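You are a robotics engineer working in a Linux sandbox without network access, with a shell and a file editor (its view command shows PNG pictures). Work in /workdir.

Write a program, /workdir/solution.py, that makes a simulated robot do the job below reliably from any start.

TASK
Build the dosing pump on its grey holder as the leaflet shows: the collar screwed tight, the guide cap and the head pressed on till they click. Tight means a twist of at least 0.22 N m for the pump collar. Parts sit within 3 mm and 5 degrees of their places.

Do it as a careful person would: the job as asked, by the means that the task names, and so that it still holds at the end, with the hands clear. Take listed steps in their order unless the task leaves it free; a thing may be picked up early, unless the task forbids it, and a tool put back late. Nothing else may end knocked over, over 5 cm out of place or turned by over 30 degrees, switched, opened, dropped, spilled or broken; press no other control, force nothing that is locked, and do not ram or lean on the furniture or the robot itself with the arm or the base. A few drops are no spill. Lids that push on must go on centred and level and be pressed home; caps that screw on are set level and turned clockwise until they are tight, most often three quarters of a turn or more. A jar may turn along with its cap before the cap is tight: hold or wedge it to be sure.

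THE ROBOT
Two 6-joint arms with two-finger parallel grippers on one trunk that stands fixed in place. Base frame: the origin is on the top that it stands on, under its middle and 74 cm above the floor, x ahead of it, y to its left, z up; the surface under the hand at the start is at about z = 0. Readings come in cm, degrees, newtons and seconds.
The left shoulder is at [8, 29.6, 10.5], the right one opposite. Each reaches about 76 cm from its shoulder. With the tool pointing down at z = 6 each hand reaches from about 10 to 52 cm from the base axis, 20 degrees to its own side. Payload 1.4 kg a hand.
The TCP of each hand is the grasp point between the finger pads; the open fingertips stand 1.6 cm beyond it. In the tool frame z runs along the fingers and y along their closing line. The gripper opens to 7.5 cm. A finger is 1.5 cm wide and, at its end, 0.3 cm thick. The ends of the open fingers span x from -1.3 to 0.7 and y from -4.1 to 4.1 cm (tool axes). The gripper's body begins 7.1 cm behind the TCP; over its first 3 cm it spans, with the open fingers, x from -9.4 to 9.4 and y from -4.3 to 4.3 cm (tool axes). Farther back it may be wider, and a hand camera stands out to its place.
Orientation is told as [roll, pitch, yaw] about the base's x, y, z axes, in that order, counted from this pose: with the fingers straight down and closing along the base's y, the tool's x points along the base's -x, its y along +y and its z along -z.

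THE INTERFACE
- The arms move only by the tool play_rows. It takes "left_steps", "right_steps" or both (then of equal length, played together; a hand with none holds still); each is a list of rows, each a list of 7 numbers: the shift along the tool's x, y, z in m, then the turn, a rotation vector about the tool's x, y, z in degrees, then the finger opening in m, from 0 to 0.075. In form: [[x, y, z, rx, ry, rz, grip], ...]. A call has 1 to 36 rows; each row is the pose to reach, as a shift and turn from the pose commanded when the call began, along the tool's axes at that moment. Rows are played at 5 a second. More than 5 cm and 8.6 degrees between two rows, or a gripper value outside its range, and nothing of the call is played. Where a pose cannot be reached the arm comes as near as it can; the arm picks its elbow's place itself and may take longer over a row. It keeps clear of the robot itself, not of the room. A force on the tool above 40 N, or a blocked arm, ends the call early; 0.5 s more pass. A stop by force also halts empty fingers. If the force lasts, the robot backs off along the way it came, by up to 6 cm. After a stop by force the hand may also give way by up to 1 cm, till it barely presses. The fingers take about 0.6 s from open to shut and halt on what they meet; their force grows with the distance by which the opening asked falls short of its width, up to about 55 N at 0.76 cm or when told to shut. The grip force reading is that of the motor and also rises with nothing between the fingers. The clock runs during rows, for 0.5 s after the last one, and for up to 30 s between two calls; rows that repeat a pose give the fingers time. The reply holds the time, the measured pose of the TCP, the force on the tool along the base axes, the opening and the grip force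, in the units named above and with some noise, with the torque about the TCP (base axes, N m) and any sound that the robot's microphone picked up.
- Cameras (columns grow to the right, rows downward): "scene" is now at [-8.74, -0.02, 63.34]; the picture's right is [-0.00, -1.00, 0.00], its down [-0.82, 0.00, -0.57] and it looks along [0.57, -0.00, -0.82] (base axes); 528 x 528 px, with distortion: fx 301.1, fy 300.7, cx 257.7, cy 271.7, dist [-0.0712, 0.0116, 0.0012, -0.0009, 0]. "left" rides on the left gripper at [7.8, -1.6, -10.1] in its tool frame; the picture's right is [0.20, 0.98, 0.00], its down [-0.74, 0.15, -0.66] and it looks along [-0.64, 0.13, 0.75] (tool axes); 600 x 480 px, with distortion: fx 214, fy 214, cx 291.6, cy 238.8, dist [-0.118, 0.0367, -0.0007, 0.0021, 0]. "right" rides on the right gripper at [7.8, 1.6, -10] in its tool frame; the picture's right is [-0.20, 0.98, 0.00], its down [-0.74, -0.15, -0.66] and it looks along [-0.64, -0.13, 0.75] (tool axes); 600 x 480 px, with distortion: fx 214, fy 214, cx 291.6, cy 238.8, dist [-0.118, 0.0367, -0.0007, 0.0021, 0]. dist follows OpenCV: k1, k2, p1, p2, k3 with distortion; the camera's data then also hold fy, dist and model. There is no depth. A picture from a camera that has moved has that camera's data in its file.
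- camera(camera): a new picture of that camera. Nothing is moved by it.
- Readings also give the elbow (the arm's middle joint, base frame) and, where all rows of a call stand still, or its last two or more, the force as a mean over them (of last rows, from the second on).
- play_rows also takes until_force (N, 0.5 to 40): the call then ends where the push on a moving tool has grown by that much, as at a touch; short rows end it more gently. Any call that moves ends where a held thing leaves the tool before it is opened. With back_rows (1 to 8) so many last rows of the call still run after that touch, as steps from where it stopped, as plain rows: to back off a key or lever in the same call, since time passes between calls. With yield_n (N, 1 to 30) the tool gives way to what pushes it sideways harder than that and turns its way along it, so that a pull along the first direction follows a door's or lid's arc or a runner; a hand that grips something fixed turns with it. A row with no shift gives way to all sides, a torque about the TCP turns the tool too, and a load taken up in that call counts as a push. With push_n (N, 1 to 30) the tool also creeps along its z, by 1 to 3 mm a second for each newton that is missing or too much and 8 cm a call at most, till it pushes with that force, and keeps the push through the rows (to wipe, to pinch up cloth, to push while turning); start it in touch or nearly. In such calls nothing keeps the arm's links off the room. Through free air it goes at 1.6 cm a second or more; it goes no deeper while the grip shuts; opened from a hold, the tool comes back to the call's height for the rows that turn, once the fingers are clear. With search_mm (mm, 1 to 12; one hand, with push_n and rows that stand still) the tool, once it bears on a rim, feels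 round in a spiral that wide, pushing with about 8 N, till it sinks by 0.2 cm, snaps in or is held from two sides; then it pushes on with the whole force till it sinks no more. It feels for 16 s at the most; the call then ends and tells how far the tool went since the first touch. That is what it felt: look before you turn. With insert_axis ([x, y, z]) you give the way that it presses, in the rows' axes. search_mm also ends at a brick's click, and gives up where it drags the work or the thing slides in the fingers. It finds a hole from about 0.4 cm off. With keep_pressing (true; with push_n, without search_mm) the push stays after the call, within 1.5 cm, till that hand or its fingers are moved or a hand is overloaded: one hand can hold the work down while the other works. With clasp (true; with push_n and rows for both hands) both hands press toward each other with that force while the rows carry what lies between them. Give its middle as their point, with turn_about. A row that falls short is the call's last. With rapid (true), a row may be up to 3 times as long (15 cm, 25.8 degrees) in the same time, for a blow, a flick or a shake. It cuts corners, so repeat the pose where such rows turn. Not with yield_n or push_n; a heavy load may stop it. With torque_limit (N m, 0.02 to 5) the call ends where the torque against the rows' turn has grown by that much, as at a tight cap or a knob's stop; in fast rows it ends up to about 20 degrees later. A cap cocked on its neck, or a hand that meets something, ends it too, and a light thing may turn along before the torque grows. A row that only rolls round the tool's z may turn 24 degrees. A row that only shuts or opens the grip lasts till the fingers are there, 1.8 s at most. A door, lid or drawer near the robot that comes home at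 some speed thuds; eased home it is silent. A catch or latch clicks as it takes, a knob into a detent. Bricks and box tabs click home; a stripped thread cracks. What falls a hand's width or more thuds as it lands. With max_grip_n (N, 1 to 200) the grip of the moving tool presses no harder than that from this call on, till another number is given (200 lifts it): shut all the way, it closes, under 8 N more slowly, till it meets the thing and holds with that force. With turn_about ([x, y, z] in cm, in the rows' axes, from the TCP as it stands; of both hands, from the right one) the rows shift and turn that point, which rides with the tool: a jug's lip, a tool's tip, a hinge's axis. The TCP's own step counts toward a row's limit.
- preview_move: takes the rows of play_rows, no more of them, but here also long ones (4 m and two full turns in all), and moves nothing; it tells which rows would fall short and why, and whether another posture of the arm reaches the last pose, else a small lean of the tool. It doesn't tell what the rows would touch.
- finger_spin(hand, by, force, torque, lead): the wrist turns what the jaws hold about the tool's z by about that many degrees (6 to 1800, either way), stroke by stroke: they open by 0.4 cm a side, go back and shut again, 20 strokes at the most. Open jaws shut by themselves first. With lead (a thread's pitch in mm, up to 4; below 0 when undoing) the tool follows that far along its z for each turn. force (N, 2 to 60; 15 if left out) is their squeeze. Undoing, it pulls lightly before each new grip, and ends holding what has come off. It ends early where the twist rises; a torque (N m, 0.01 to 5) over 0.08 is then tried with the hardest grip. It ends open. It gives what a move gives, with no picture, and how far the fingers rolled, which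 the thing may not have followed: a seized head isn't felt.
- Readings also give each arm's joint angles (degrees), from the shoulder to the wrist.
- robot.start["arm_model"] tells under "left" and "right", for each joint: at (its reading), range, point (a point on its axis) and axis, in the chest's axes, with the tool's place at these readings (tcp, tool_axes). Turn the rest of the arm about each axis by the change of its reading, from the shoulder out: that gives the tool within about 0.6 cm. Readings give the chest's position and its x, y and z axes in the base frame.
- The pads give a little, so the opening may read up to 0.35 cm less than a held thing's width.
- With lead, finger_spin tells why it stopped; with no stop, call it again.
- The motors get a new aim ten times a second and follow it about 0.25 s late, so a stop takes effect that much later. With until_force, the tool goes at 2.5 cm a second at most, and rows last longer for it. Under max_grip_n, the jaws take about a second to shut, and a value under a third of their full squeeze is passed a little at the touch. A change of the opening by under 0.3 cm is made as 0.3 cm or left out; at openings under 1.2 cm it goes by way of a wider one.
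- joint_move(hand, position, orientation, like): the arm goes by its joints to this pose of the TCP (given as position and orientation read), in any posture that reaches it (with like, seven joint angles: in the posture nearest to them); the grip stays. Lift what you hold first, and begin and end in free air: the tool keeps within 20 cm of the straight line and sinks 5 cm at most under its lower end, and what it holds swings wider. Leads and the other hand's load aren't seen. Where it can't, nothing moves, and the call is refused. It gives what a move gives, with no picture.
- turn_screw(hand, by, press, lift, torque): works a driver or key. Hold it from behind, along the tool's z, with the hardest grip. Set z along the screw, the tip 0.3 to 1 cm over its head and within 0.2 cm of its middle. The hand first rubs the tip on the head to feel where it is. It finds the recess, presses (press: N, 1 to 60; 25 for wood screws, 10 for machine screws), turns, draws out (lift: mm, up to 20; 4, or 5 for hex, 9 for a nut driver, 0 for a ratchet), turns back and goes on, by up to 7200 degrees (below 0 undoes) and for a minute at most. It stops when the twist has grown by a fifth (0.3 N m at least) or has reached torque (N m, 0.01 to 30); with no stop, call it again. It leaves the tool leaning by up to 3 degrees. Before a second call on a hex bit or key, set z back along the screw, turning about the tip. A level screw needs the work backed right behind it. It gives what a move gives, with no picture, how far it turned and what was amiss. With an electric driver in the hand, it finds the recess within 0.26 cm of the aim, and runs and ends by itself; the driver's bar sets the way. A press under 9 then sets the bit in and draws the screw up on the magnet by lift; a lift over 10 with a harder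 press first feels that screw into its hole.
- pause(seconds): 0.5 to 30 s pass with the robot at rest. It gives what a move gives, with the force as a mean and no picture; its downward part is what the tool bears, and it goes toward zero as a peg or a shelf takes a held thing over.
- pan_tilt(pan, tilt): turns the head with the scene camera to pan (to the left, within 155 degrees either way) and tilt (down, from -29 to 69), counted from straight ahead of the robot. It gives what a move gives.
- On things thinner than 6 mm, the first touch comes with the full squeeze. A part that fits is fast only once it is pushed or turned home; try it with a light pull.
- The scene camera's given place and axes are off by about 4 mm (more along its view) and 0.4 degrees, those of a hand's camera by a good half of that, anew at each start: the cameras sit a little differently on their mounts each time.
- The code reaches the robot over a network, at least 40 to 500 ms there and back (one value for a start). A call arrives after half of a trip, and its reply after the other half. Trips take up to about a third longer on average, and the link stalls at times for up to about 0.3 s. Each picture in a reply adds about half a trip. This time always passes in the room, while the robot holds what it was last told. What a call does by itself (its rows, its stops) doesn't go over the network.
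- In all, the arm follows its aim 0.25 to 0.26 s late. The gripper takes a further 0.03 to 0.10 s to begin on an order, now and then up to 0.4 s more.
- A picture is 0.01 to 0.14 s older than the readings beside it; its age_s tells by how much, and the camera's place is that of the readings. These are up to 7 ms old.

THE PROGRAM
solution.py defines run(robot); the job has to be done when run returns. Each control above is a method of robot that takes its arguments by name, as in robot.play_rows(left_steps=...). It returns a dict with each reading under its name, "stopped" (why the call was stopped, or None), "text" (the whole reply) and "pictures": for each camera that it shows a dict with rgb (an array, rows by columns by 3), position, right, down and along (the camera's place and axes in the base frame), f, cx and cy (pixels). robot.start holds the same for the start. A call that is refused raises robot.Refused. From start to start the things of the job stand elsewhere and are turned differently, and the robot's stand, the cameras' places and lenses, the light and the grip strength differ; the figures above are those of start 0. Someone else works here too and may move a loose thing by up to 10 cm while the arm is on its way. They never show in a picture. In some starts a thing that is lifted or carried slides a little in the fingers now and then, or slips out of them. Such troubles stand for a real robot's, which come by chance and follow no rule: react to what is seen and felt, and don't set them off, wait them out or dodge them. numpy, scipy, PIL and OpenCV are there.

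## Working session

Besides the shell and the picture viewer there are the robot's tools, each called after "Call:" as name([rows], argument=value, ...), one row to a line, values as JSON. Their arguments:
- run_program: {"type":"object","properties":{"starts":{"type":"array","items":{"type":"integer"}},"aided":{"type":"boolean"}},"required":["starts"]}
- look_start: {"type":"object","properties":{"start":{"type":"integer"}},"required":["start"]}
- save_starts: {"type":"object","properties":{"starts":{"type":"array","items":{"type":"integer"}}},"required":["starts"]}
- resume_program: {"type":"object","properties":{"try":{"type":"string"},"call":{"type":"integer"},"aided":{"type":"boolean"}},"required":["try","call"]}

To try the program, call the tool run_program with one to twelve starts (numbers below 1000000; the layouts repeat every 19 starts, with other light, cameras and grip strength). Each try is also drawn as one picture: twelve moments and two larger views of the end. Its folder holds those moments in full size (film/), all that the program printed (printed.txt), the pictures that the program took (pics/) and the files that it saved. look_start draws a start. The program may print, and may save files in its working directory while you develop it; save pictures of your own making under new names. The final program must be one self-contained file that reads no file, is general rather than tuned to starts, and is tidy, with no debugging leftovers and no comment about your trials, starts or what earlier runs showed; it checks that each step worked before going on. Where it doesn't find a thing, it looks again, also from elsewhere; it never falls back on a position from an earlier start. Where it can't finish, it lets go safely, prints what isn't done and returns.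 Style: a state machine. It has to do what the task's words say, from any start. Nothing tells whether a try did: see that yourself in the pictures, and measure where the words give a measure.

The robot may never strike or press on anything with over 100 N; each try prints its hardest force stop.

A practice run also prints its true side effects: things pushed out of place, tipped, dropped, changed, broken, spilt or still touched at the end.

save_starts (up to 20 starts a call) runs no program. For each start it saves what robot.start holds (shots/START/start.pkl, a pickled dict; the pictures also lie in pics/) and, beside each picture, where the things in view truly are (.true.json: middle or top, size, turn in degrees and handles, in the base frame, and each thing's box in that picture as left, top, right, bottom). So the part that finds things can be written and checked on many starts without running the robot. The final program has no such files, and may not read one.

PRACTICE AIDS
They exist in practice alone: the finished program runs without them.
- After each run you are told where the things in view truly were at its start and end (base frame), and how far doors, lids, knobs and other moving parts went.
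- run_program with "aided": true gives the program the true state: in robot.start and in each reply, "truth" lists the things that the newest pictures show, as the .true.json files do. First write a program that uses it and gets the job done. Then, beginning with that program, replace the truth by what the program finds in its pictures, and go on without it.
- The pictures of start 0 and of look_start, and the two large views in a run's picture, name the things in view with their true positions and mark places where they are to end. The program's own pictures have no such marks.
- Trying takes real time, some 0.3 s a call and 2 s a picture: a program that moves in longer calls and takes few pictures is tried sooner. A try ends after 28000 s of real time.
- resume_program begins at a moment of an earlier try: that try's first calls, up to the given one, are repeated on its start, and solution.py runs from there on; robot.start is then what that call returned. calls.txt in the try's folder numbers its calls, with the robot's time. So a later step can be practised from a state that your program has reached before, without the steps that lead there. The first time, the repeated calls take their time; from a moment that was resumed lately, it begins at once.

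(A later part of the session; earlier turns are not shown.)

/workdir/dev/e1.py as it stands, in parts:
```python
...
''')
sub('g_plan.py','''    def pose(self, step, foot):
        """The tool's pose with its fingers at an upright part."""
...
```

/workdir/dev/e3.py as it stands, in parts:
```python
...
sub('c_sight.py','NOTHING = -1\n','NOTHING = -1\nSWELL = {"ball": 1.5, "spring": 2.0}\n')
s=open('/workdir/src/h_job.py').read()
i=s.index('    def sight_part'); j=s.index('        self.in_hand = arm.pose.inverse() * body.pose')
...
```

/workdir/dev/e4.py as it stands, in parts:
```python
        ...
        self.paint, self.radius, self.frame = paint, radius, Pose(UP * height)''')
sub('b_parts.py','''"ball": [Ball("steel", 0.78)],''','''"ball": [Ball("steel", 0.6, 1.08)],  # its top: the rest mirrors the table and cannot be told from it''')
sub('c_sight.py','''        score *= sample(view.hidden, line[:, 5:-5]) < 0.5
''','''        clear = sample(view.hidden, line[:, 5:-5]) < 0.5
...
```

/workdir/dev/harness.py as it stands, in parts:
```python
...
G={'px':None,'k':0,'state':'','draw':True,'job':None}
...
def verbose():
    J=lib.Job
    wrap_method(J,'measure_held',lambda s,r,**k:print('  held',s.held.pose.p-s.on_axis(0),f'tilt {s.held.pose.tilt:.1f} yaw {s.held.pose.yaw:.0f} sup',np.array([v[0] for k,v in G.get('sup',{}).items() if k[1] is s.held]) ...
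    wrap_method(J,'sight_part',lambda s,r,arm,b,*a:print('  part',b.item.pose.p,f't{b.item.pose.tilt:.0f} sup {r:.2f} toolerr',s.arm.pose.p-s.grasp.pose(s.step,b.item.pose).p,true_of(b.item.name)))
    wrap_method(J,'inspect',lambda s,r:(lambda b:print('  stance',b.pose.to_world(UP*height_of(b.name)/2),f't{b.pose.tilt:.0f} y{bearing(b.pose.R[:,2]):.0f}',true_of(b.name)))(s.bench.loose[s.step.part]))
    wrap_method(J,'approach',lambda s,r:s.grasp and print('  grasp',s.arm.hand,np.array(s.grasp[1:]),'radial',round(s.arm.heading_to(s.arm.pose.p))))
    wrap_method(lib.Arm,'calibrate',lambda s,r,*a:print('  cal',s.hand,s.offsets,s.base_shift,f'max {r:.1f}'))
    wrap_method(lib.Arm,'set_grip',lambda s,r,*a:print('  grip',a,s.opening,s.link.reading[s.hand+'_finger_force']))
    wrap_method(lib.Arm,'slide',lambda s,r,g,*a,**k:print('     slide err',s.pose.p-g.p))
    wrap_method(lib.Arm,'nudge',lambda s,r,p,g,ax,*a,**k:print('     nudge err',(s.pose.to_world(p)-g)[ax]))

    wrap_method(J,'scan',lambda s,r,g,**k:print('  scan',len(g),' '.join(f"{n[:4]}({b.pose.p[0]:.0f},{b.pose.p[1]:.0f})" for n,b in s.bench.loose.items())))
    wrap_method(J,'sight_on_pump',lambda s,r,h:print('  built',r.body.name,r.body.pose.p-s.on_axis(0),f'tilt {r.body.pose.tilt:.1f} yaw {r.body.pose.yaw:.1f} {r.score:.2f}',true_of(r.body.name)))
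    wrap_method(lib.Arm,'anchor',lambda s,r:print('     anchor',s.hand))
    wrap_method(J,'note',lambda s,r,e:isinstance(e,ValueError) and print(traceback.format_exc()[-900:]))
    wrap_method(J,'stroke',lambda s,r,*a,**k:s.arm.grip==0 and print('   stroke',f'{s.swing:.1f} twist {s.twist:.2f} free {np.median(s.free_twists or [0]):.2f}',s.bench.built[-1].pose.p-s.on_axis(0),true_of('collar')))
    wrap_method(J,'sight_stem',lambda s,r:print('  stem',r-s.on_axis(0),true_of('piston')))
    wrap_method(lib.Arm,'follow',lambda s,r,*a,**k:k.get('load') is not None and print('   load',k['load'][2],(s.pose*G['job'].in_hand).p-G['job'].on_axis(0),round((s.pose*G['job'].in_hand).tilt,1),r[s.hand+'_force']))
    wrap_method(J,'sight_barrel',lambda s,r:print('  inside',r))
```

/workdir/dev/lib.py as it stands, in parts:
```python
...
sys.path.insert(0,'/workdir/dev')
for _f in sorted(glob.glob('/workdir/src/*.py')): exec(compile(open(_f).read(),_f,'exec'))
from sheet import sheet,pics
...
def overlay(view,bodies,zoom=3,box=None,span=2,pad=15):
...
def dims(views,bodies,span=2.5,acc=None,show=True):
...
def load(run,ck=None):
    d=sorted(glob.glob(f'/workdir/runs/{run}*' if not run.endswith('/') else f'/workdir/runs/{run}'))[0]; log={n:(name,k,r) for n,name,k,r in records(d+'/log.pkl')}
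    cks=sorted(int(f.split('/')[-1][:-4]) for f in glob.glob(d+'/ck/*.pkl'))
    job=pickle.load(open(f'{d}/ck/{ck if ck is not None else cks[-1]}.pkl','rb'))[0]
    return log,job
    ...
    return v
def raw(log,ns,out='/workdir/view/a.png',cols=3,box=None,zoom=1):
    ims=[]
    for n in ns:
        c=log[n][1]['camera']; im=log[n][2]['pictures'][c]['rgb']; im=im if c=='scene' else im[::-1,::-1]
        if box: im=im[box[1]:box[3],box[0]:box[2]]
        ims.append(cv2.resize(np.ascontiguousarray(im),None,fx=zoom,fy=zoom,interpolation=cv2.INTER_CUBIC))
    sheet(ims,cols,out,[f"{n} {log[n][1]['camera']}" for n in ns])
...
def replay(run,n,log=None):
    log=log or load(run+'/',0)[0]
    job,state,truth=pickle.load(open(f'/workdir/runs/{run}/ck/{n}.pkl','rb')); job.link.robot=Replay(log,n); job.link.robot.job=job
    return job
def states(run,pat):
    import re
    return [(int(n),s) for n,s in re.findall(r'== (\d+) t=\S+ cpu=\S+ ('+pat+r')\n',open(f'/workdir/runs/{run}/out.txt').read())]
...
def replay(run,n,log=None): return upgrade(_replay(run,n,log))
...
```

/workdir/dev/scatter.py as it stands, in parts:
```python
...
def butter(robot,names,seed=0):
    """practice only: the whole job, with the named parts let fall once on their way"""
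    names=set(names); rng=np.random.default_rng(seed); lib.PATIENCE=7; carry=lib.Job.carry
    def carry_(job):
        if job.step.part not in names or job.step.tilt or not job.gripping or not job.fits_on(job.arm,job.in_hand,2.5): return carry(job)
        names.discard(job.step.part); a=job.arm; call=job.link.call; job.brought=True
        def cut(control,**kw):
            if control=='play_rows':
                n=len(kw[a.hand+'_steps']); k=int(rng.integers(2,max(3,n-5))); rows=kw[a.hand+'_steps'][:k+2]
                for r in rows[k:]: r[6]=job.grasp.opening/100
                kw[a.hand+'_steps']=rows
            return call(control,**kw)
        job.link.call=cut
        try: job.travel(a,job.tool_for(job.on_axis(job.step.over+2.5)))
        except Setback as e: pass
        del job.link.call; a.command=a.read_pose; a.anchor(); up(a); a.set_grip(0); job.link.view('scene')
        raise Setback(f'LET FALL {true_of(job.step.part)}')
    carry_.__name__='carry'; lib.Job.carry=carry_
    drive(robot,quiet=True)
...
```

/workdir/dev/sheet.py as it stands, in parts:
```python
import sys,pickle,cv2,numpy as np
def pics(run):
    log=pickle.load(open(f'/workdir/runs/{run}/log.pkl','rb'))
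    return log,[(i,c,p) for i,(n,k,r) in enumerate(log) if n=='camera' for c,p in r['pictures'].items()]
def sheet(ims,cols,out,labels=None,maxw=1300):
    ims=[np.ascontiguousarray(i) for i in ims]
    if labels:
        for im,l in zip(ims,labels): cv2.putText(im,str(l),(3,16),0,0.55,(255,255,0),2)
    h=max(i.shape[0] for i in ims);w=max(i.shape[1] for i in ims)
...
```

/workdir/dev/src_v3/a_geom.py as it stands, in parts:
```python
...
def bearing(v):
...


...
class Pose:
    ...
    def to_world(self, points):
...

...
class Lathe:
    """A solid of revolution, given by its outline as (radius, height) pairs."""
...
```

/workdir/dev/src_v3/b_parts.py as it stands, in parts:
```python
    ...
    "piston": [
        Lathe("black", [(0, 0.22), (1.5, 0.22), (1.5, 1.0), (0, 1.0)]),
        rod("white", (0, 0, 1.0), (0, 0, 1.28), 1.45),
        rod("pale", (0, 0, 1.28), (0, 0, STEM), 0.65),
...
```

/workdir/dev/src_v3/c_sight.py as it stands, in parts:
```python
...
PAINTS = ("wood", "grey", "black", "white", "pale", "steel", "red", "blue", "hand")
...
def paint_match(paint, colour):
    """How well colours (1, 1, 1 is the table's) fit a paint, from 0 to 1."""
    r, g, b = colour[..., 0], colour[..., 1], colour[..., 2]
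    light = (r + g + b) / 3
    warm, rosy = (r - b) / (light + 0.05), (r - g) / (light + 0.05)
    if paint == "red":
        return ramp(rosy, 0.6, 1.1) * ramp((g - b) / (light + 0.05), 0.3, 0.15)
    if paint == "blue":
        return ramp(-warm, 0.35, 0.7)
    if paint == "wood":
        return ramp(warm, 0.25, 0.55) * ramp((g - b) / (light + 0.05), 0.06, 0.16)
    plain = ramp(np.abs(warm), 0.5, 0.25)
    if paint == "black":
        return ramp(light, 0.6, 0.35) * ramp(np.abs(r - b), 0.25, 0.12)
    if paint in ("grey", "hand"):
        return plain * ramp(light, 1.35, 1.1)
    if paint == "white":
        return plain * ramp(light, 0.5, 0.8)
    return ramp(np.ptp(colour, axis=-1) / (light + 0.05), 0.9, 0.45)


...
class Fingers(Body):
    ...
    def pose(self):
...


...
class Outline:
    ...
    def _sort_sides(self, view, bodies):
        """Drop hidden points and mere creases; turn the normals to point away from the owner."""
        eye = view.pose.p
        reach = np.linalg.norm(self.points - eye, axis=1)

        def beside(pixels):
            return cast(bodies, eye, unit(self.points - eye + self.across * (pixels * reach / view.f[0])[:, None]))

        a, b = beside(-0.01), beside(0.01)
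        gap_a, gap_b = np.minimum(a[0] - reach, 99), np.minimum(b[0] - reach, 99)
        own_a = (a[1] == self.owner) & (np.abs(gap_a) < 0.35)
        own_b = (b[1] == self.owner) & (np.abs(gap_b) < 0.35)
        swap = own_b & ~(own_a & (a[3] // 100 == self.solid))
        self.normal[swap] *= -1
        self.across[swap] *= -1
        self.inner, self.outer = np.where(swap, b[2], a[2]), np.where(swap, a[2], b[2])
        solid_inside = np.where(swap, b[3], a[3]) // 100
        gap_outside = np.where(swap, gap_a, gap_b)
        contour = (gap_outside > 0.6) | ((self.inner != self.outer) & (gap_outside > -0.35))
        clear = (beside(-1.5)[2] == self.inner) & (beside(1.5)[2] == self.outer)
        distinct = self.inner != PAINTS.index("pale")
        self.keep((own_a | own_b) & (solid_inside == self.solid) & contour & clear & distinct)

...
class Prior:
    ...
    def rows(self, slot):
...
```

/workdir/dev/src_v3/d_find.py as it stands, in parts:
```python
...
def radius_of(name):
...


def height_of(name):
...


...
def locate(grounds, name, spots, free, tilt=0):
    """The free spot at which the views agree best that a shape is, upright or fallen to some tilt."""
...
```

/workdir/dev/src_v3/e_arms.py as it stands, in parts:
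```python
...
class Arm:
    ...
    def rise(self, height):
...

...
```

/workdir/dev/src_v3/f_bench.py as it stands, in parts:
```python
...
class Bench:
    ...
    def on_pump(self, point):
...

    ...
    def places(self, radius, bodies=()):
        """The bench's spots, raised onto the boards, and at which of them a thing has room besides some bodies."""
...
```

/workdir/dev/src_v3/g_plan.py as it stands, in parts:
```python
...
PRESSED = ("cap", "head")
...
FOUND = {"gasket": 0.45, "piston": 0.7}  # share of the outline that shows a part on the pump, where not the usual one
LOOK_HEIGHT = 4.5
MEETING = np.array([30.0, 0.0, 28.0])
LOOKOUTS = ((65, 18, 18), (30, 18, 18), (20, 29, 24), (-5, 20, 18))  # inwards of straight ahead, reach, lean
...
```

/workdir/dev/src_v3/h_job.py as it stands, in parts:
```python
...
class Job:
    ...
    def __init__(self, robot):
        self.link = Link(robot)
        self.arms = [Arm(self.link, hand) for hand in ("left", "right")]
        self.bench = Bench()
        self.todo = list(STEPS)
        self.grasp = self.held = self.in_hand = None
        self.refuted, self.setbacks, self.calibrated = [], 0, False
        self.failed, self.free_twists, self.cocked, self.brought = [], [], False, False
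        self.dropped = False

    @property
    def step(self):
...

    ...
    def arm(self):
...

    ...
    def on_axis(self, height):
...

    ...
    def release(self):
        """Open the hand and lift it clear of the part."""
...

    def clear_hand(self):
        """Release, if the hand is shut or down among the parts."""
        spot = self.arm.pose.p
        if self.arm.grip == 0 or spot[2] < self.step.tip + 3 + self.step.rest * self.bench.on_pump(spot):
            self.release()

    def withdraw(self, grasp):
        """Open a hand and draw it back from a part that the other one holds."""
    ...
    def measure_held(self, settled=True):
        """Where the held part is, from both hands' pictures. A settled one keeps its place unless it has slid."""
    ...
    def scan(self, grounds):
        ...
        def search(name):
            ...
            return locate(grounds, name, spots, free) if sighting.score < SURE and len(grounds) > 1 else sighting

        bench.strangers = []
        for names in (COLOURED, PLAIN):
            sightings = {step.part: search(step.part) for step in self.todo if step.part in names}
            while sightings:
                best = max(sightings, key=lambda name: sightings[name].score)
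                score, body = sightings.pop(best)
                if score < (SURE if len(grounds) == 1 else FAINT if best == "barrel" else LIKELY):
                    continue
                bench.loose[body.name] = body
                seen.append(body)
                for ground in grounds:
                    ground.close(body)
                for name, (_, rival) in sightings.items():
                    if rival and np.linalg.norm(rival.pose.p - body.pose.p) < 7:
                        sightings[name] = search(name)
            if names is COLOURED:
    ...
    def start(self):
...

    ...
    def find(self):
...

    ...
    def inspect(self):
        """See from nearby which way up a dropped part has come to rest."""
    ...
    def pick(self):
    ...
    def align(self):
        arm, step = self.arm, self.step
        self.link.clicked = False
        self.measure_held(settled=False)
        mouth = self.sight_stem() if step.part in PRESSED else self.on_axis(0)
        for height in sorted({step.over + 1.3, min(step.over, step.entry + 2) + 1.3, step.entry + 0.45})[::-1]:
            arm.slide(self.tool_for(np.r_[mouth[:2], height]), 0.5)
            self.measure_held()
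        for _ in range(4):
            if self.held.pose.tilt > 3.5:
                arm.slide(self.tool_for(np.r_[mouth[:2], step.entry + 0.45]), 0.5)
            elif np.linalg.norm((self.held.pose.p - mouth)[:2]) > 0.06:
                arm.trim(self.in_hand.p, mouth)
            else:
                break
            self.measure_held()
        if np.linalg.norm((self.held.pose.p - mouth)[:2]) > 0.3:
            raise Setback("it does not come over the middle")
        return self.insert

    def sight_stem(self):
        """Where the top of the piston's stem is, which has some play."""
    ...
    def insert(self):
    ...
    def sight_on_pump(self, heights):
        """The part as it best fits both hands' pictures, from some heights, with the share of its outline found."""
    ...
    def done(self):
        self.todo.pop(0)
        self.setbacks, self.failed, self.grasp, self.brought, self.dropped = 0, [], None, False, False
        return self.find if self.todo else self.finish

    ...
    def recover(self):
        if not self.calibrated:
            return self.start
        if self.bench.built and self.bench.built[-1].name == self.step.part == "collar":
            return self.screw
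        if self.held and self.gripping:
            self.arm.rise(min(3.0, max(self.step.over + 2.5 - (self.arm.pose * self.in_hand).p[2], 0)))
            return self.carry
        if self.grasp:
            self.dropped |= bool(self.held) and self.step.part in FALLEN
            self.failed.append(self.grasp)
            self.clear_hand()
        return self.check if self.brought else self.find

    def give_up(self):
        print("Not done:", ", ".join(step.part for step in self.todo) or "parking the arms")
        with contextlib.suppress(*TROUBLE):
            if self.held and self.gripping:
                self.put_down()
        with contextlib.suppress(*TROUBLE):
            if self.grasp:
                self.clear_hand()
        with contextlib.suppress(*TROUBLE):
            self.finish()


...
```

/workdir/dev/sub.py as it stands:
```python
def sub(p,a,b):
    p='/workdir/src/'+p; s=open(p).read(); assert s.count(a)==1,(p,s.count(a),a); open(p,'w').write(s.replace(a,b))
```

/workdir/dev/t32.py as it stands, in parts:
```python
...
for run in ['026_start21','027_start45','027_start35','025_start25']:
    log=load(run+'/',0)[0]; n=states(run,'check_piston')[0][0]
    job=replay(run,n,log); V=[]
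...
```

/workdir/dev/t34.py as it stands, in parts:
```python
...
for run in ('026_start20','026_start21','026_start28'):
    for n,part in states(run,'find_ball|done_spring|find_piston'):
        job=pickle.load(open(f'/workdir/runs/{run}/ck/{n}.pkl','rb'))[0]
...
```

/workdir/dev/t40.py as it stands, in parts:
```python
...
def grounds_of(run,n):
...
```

```bash
cd /workdir/dev; cat > bias.py <<'E'
import re,sys,glob,numpy as np
for part in sys.argv[2:]:
  out=[]
  for d in sorted(sum((glob.glob(f'/workdir/runs/{a}*') for a in sys.argv[1].split(',')),[])):
    st=None; rows=[]; hand='?'
    for l in open(d+'/out.txt'):
        m=re.match(r'== \d+ t=\S+ cpu=\S+ (\w+)',l)
        if m: st=m.group(1)
        elif l.startswith('  grasp') and st=='approach_'+part: hand=l.split()[1][0]
        elif l.startswith('  held') and st=='align_'+part:
            e=np.array(re.match(r'  held \[(.*?)\]',l).group(1).split(),float); t=re.search(r'true \[(.*?)\]',l)
            if t:
                t=np.array(t.group(1).split(','),float); h=np.array([28 if t[0]<30.5 else 33,-5 if t[1]<-2.5 else 0]); rows.append(t[:2]-h-e[:2])
    if rows: b=np.mean(rows[-3:],0); out.append((np.hypot(*b),d.split('/')[-1][:3]+'/'+d.split('start')[1]+hand,b))
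  n=np.array([o[0] for o in out]); print(part,len(n),'pct50,90',np.percentile(n,[50,90]).round(2),'mean',np.mean([o[2] for o in out],0).round(2),[(o[1],o[2].round(2).tolist()) for o in sorted(out,key=lambda o:-o[0])[:5]])
E
python bias.py 031,033,034,035,038,040,041 gasket barrel ball cage spring piston collar cap; sed -n '1,/cage: LET FALL/p' ../runs/041_start92/out.txt | grep 'cal \|built\|grasp' | cut -c1-160
```

```text
gasket 48 pct50,90 [0.03 0.05] mean [ 0.01 -0.01] [('035/44r', [0.2, -0.11]), ('041/92l', [0.03, -0.08]), ('031/39l', [0.04, 0.04]), ('035/63l', [0.04, -0.03]), ('033/43l', [0.04, -0.03])]
barrel 44 pct50,90 [0.07 0.12] mean [ 0.01 -0.05] [('031/45r', [-0.13, -0.08]), ('035/55l', [0.06, -0.13]), ('031/22r', [0.03, -0.12]), ('031/41r', [-0.09, -0.08]), ('041/92l', [0.04, -0.11])]
ball 44 pct50,90 [0.17 0.42] mean [ 0.08 -0.05] [('035/58l', [-0.45, 0.59]), ('035/55r', [0.44, 0.14]), ('031/22l', [0.3, -0.34]), ('035/44l', [0.23, -0.38]), ('040/81l', [0.32, -0.31])]
cage 44 pct50,90 [0.08 0.15] mean [ 0.03 -0.03] [('041/92r', [0.21, -0.1]), ('041/90l', [0.06, -0.16]), ('040/87l', [0.04, -0.15]), ('031/45l', [-0.11, -0.11]), ('040/82l', [0.11, -0.11])]
spring 42 pct50,90 [0.11 0.2 ] mean [ 0.05 -0.04] [('041/92r', [0.15, 0.38]), ('033/60r', [-0.3, -0.19]), ('035/55r', [0.19, -0.13]), ('033/42r', [0.18, -0.1]), ('041/91r', [0.19, -0.05])]
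piston 37 pct50,90 [0.1 0.2] mean [ 0.03 -0.07] [('035/55l', [0.15, -0.23]), ('033/42l', [0.1, -0.24]), ('040/87l', [0.09, -0.21]), ('031/45l', [-0.1, -0.18]), ('034/54r', [0.19, -0.06])]
collar 36 pct50,90 [0.07 0.13] mean [ 0.02 -0.03] [('040/87r', [0.11, -0.15]), ('035/55r', [0.1, -0.16]), ('040/81l', [0.05, -0.14]), ('033/42r', [0.1, -0.09]), ('034/54r', [0.13, -0.01])]
cap 36 pct50,90 [0.11 0.19] mean [ 0.03 -0.07] [('040/87r', [0.16, -0.28]), ('033/42r', [0.14, -0.2]), ('035/55l', [0.13, -0.18]), ('034/54r', [0.19, -0.05]), ('033/52r', [0.11, -0.15])]
  cal left [ 0.15 -0.54  1.61 -1.16  1.58  1.65] [-0.16  0.02 -0.02] max 0.5
  cal left [ 0.83 -1.01  1.86 -0.73  1.67  2.19] [ 0.21 -0.06 -0.02] max 1.7
  cal left [ 0.54 -0.96  1.86 -0.81  1.63  2.04] [ 0.16 -0.12 -0.02] max 2.5
  cal left [ 0.73 -0.95  1.85 -0.73  1.69  2.23] [ 0.28 -0.04 -0.03] max 2.3
  cal right [-0.29  0.56  0.4   1.59  2.07  0.98] [-0.07  0.06  0.01] max 0.7
  cal right [-0.57  0.65  0.35  1.72  2.07  0.69] [-0.11  0.04  0.01] max 1.7
  cal right [-0.21  0.51  0.26  2.07  2.24  0.98] [ 0.11  0.19 -0.01] max 2.5
  cal right [0.19 0.08 0.58 2.12 2.2  1.34] [ 0.41  0.15 -0.01] max 2.5
  grasp left [-35.15  22.     2.8    2.15   0.  ] radial -39
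  built gasket [ 0.02 -0.09  7.88] tilt 0.7 yaw -90.4 0.69 true [33.1, -5.1, 8.2] tilt 0 z [8.0, 8.4]
  grasp left [-23.49  22.     5.72   0.     0.  ] radial -23
  built barrel [-0.05  0.05  1.82] tilt 0.4 yaw -90.4 0.86 true [32.9, -5.0, 6.0] tilt 0 z [1.8, 10.2]
  grasp left [-25.48  22.     2.4    0.     0.  ] radial -26
  grasp left [-30.9   22.     5.15   0.     0.  ] radial -31
```

```bash
cd /workdir/dev; cat > /tmp/x.py <<'E'
from sub import sub
sub('b_parts.py','''        Lathe("black", [(0, 0.22), (1.5, 0.22), (1.5, 1.0), (0, 1.0)]),
''','''        rod("black", (0, 0, 0.28), (0, 0, 1.0), 1.5),
        rod("white", (0, 0, 0), (0, 0, 0.28), 1.42),
''')
sub('c_sight.py','''        distinct = self.inner != PAINTS.index("pale")
''','''        lying = np.array([body.pose.tilt > 60 for body in bodies])[self.owner]
        distinct = lying | (self.inner != PAINTS.index("pale"))
''')
sub('c_sight.py','''    if paint == "white":
        return plain''','''    if paint in ("white", "pale"):
        return plain''')
E
cp -r ../src /tmp/src_before; PYTHONPATH=. python /tmp/x.py; cat > t43.py <<'E'
from lib import *
import lib,time
ims=[];lab=[]
for run,n in (('041_start89',353),('041_start91',327),('041_start91',366),('041_start93',296)):
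    job=replay(run,n); job.travel=lambda *a:None
    got=[]; bs=lib.best_stance
    def spy(v,b,t):
        r=bs(v,b,t); got.append((v,r)); return r
    lib.best_stance=spy
    try: job.inspect()
    except Setback as e: print(e)
    lib.best_stance=bs; v,(s,b)=got[0]
    print(run,f'{s:.2f}',b.pose.to_world(UP*3.8),f't{b.pose.tilt:.0f}'); ims.append(overlay(v,[b],420)); acc=dims([v],[b],acc=globals().get('acc'),show=n==296)
sheet(ims,4,'/workdir/view/a.png')
E
python t43.py
```

```text
041_start89 0.82 [ 46.8  -24.04   0.59] t97
it is not where it was seen
041_start91 0.39 [ 46.53 -17.6    1.72] t105
it is not where it was seen
041_start91 0.36 [ 42.62 -21.14   0.94] t82
041_start93 0.80 [ 43.74 -12.04   0.78] t97
piston 0 circ 1.5 -0.0 19 dr,dz [0.   0.01] sd [0.04 0.06]
piston 0 circ 1.5 0.72 55 dr,dz [-0.02  0.01] sd [0.03 0.03]
piston 0 side 1.5 -1 13 dr,dz [0.01 0.  ] sd [0.03 0.18]
piston 1 circ 1.42 -0.0 102 dr,dz [-0.02 -0.04] sd [0.02 0.02]
piston 1 circ 1.42 0.28 53 dr,dz [0.03 0.01] sd [0.05 0.04]
piston 2 circ 1.45 -0.0 24 dr,dz [ 0.02 -0.  ] sd [0.08 0.08]
piston 2 circ 1.45 0.28 76 dr,dz [0.01 0.09] sd [0.03 0.03]
piston 3 circ 0.65 -0.0 18 dr,dz [-0.05 -0.11] sd [0.09 0.07]
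piston 3 circ 0.65 6.3 45 dr,dz [0.01 0.01] sd [0.03 0.03]
piston 3 side 0.65 -1 243 dr,dz [ 0.05 -0.  ] sd [0.01 0.18]
```

View /workdir/view/a.png

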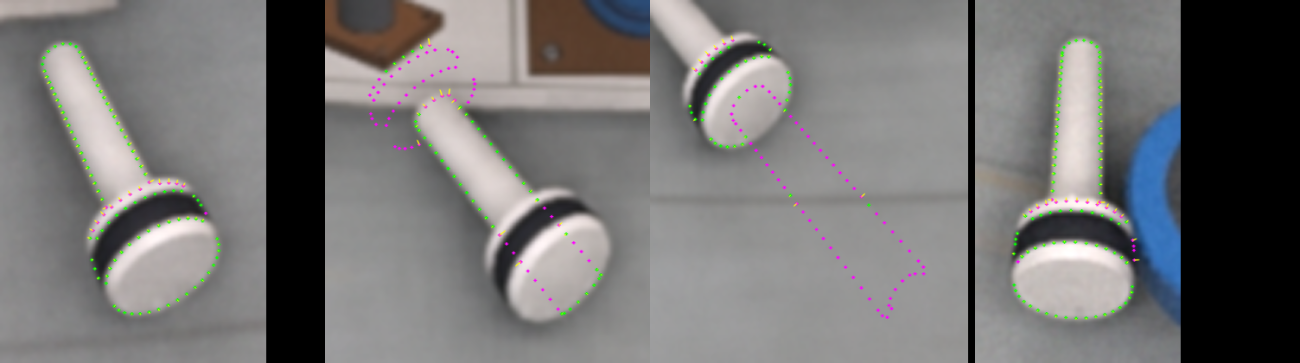

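```bash
cd /workdir/dev; cat > t44.py <<'E'
from lib import *
import lib,time
from t40 import grounds_of
cases=[('041_start89',305),('041_start89',362),('041_start91',282),('041_start91',308),('041_start93',277),('041_start93',306)]
for run,n in cases[int(sys.argv[1])::2]:
    job,g=grounds_of(run,n); name='piston'
    spots,free=job.bench.places(radius_of(name)); s=f"{run[-2:]} {n} |"
    for tilt in [0,97]:
        t=time.time(); sc,b=locate(g,name,spots,free,tilt)
        s+=f" t{tilt} {sc:.2f} {b and b.pose.to_world(UP*height_of(name)/2).round(1)} y{b and bearing(b.pose.R[:,2]):.0f} {time.time()-t:.0f}s |"
    print(s,flush=True)
E
(python t44.py 0 > /tmp/a.txt 2>&1 &  python t44.py 1 > /tmp/b.txt 2>&1; wait); cat /tmp/a.txt /tmp/b.txt
```

```text
89 305 | t0 0.52 [ 47.6 -24.4   3.8] y0 4s | t97 0.69 [ 46.8 -24.4   1.1] y15 99s |
91 282 | t0 0.34 [ 46.8 -17.6   3.8] y0 4s | t97 0.53 [ 47.6 -18.4   1.1] y30 88s |
93 277 | t0 0.56 [ 44.4 -12.    3.8] y0 3s | t97 0.59 [ 43.6 -12.4   1.1] y15 83s |
89 362 | t0 0.44 [ 47.6 -24.4   3.8] y0 4s | t97 0.71 [ 47.2 -24.4   1.1] y15 94s |
91 308 | t0 0.40 [ 47.6 -18.    3.8] y0 4s | t97 0.61 [ 47.6 -17.6   1.1] y30 88s |
93 306 | t0 0.47 [ 44.  -11.6   3.8] y0 4s | t97 0.65 [ 43.6 -12.    1.1] y15 87s |
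```

```bash
cd /workdir/dev; sed -i "s#glob.glob('/workdir/src/\*.py')#glob.glob(os.environ.get('SRC','/workdir/src')+'/*.py')#; 1s/import glob,/import os,glob,/" lib.py; head -3 lib.py; cat > t45.py <<'E'
from lib import *
import lib
for s in range(80,88):
    run=f'040_start{s}'; log=load(run+'/',0)[0]; out=''
    n=states(run,'find_piston')[0][0]; job=replay(run,n,log); job.park_both=lambda:None
    loc=lib.locate; got={}
    def spy(g,name,*a):
        r=loc(g,name,*a); got[name]=r; return r
    lib.locate=spy; job.find(); lib.locate=loc
    out+=f"{s} scan {got['piston'].score:.2f}"
    n=states(run,'pick_piston')[-1][0]; job=replay(run,n,log); sh=[]
    sp=job.sight_part; job.sight_part=lambda *a:(sh.append(sp(*a)),sh[-1])[1]
    for a in job.arms: a.slide=a.settle=a.rise=a.set_grip=lambda *a,**k:None
    try: job.pick()
    except Setback: pass
    out+=f" pick {np.array(sh)} {job.in_hand.p}"
    n=states(run,'align_piston')[-1][0]; job=replay(run,n,log)
    ft=lib.fit; sup={}
    def spyf(*a,**k):
        r=ft(*a,**k); sup.update(r); return r
    lib.fit=spyf
    for k in range(3): job.measure_held(settled=k>0)
    lib.fit=ft
    out+=f" held {job.held.pose.p-job.on_axis(0)} t{job.held.pose.tilt:.1f} {np.array([v[0] for k,v in sup.items() if k[1] is job.held][-2:])}"
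    n=states(run,'check_piston')[-1][0]; job=replay(run,n,log); job.watch=lambda:None; r=job.sight_on_pump([7.85]); out+=f" on {r.score:.2f}"
    print(out,flush=True)
E
(SRC=/tmp/src_before python t45.py > /tmp/a.txt 2>&1 &  python t45.py > /tmp/b.txt 2>&1; wait); cat /tmp/a.txt; echo; cat /tmp/b.txt
```

```text
import os,glob,sys,pickle,json
sys.path.insert(0,'/workdir/dev')
for _f in sorted(glob.glob(os.environ.get('SRC','/workdir/src')+'/*.py')): exec(compile(open(_f).read(),_f,'exec'))
80 scan 0.88 pick [0.98 0.86 0.97 0.98] [ 2.27 -0.02  6.83] held [-0.18 -0.03 10.31] t0.4 [0.87 1.  ] on 0.95
81 scan 0.86 pick [0.93 0.95 0.93 0.94] [2.28 0.03 6.7 ] held [-0.13  0.   10.57] t0.3 [0.85 0.83] on 0.90
82 scan 0.85 pick [0.98 0.88 0.92 0.92] [2.42 0.01 6.72] held [-0.03  0.04 10.36] t0.2 [0.92 0.9 ] on 0.95
83 scan 0.84 pick [0.95 0.89 0.88 0.92] [2.41 0.01 6.83] held [ 0.09 -0.03 10.36] t0.1 [0.93 0.93] on 1.00
84 scan 0.86 pick [0.9  0.91 0.82 0.91] [ 2.32 -0.01  6.75] held [ 0.01 -0.01 10.5 ] t0.1 [0.88 0.89] on 0.95
85 scan 0.85 pick [0.96 0.95 0.95 0.93] [ 2.36 -0.    6.73] held [-0.03  0.03 10.54] t0.2 [0.82 0.97] on 1.00
86 scan 0.91 pick [0.98 0.93 0.98 0.97] [ 2.34 -0.01  6.66] held [-0.22  0.02 10.28] t0.4 [0.82 0.85] on 1.00
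87 scan 0.88 pick [0.9  0.93 0.9  0.92] [ 2.78 -0.01  6.51] held [-0.01 -0.08 10.42] t0.0 [0.83 0.93] on 0.94

80 scan 0.86 pick [0.95 0.89 0.94 0.98] [ 2.3  -0.02  6.81] held [-0.18 -0.04 10.29] t0.4 [0.7 0.9] on 0.95
81 scan 0.86 pick [0.91 1.   0.92 0.96] [2.32 0.03 6.64] held [-0.14 -0.01 10.56] t0.3 [0.8  0.75] on 0.90
82 scan 0.84 pick [0.97 0.85 0.96 0.9 ] [2.46 0.01 6.68] held [-0.03  0.03 10.35] t0.4 [0.87 0.81] on 0.95
83 scan 0.84 pick [0.97 0.86 0.85 0.92] [2.45 0.01 6.79] held [ 0.07 -0.02 10.35] t0.6 [0.83 0.91] on 1.00
84 scan 0.86 pick [0.95 0.93 0.76 0.89] [ 2.35 -0.01  6.73] held [-0.    0.01 10.48] t0.4 [0.77 0.84] on 0.95
85 scan 0.84 pick [0.95 0.98 0.94 1.  ] [ 2.42 -0.01  6.67] held [-0.04  0.02 10.53] t0.1 [0.84 0.88] on 1.00
86 scan 0.90 pick [0.97 0.91 0.96 0.96] [ 2.36 -0.01  6.64] held [-0.22  0.02 10.26] t0.7 [0.78 0.74] on 1.00
87 scan 0.88 pick [0.88 0.78 0.89 0.8 ] [ 2.83 -0.    6.45] held [-0.   -0.07 10.41] t0.2 [0.7  0.84] on 0.94
```

```bash
cd /workdir/dev; cat > /tmp/x.py <<'E'
from sub import sub
sub('g_plan.py','LOOK_HEIGHT = 4.5\n','''PROBES = np.array([(0, 0, 0), (0, 0, 0), (0.17, 0, 0), (-0.09, 0.15, 0), (-0.09, -0.15, 0)])  # aims for a part that jams
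LOOK_HEIGHT = 4.5
''')
sub('h_job.py','''        mouth = self.sight_stem() if step.part in PRESSED else self.on_axis(0)
''','''        mouth = (self.sight_stem() if step.part in PRESSED else self.on_axis(0)) + PROBES[self.probe]
''')
sub('h_job.py','''            self.arm.rise(min(3.0, max(self.step.over + 2.5 - (self.arm.pose * self.in_hand).p[2], 0)))
            return self.carry
        if self.grasp:
''','''            self.arm.rise(np.clip(self.step.over + 2.5 - (self.arm.pose * self.in_hand).p[2], 0, 3))
            self.probe = (self.probe + 1) % len(PROBES)
            if self.probe:
                return self.carry
            self.failed.append(self.grasp)
            return self.put_down
        if self.grasp:
''')
sub('h_job.py','''        self.grasp = self.held = self.in_hand = None
        self.refuted, self.setbacks, self.calibrated = [], 0, False
        self.failed, self.free_twists, self.cocked, self.brought = [], [], False, False
        self.dropped = False

''','''        self.calibrated = False
        self.refuted = []      # parts and places at which a closer look did not find them
        self.free_twists = []  # the twists read while the collar still ran freely
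        self.cocked = False    # whether the collar has to be turned back first
        self.begin_step()

    def begin_step(self):
        self.grasp = self.held = self.in_hand = None
        self.failed = []       # grasps that came to nothing
        self.setbacks = self.probe = 0
        self.brought = False   # whether the part may have been left on the pump
        self.dropped = False   # whether it may have fallen over

''')
sub('h_job.py','''        self.setbacks, self.failed, self.grasp, self.brought, self.dropped = 0, [], None, False, False
''','''        self.begin_step()
''')
sub('h_job.py','''self.bench.on_pump(spot):
            self.release()
''','''self.bench.on_pump(spot):
            with contextlib.suppress(Setback):  # a hand that is high up already may get no higher
                self.release()
''')
sub('h_job.py','''                if score < (SURE if len(grounds) == 1 else FAINT if best == "barrel" else LIKELY):
''','''                elusive = best == "barrel" or self.dropped and best == self.step.part
                if score < (SURE if len(grounds) == 1 else FAINT if elusive else LIKELY):
''')
sub('h_job.py','''        with contextlib.suppress(*TROUBLE):
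            if self.grasp:
                self.clear_hand()
''','''        with contextlib.suppress(*TROUBLE):
            if self.grasp:
                self.clear_hand()
''')
E
PYTHONPATH=. python /tmp/x.py; python unused.py;  awk 'length>120{print FILENAME":"FNR": "$0}' ../src/*.py; cat >> lib.py <<'E'
_upgrade3=upgrade
def upgrade(job):
    if not hasattr(job,'probe'): job.probe=0
    return _upgrade3(job)
E
grep -n 'self.held\b' ../src/h_job.py | grep -n '= ' | cut -c1-140
```

```text
unused ['_']
undefined []
edges {'spacing'}
../src/g_plan.py:44: PROBES = np.array([(0, 0, 0), (0, 0, 0), (0.17, 0, 0), (-0.09, 0.15, 0), (-0.09, -0.15, 0)])  # aims for a part that jams
1:20:        self.grasp = self.held = self.in_hand = None
3:54:            points = np.vstack([points, self.in_hand.to_world(surface_points(self.held.solids))])
4:95:        self.held = None
5:129:        bodies = self.bench.fixed + [self.held] + fingers
6:132:        for slack, spans, reach, bonus in [(0.01, (2,), 0, 0)] if self.held.name == "ball" else guesses:
7:137:            self.held.pose = views[0].pose * camera * self.in_hand
8:138:            shifts = {(view, self.held): Outline(view, bodies).of(bodies.index(self.held)).best_shift(view, reach)
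9:140:            grip = Prior(self.held, camera * self.in_hand, slack * np.array([0.25, 0.1, 0.4]),
10:143:            share, count = np.transpose([support[view, self.held] for view in views])
12:146:        _, _, self.held.pose, poses = max(tries)
13:150:        self.in_hand = self.arm.pose.inverse() * self.held.pose
14:408:        self.held, self.brought = self.bench.loose.pop(body.name), stuck
15:444:        landing = self.held.pose if self.step.tilt else self.landing_for(self.arm, self.in_hand)
16:451:        self.held.pose, self.bench.loose[self.held.name] = landing, self.held
20:492:        bodies = self.bench.fixed + ([self.held] if self.held else []) + [view.fingers for view in views]
22:511:            if self.held.pose.p[2] > height + 0.65 and not (step.part in PRESSED and height == step.seat):
24:534:            self.held = None
26:736:            self.dropped |= bool(self.held) and self.step.part in FALLEN
```

```bash
cd /workdir/dev; cat > /tmp/x.py <<'E'
from sub import sub
sub('g_plan.py','''PROBES = np.array([(0, 0, 0), (0, 0, 0), (0.17, 0, 0), (-0.09, 0.15, 0), (-0.09, -0.15, 0)])  # aims for a part that jams
''','''# How far beside the middle a part is aimed, in turn, as long as it does not go on.
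PROBES = np.array([(0, 0, 0), (0, 0, 0), (0.17, 0, 0), (-0.09, 0.15, 0), (-0.09, -0.15, 0)])
''')
E
PYTHONPATH=. python /tmp/x.py; sed -i 's/lib.PATIENCE=7;/lib.PATIENCE=9;/' scatter.py; cd ..; cat > solution.py <<'E'
import sys,os
sys.path.insert(0,'/workdir/dev')
from scatter import *
def run(robot):
    seed=int(os.getcwd().split('start')[-1]) if 'start' in os.getcwd() else int(abs(robot.start['right_joint angles'][1])*10+abs(robot.start['left_force'][0])*10)
    print('seed',seed)
    verbose()
    if seed%2:
        ax=lib.Job.on_axis
        lib.Job.on_axis=lambda j,h:ax(j,h)+(np.array([.17,-.27,0]) if G['state'] in('align_cage','insert_cage') else 0)
    butter(robot,[['barrel','cap','head','ball'],['piston','collar','head']][seed%2],seed=seed)
E
```

```text
(no output)
```

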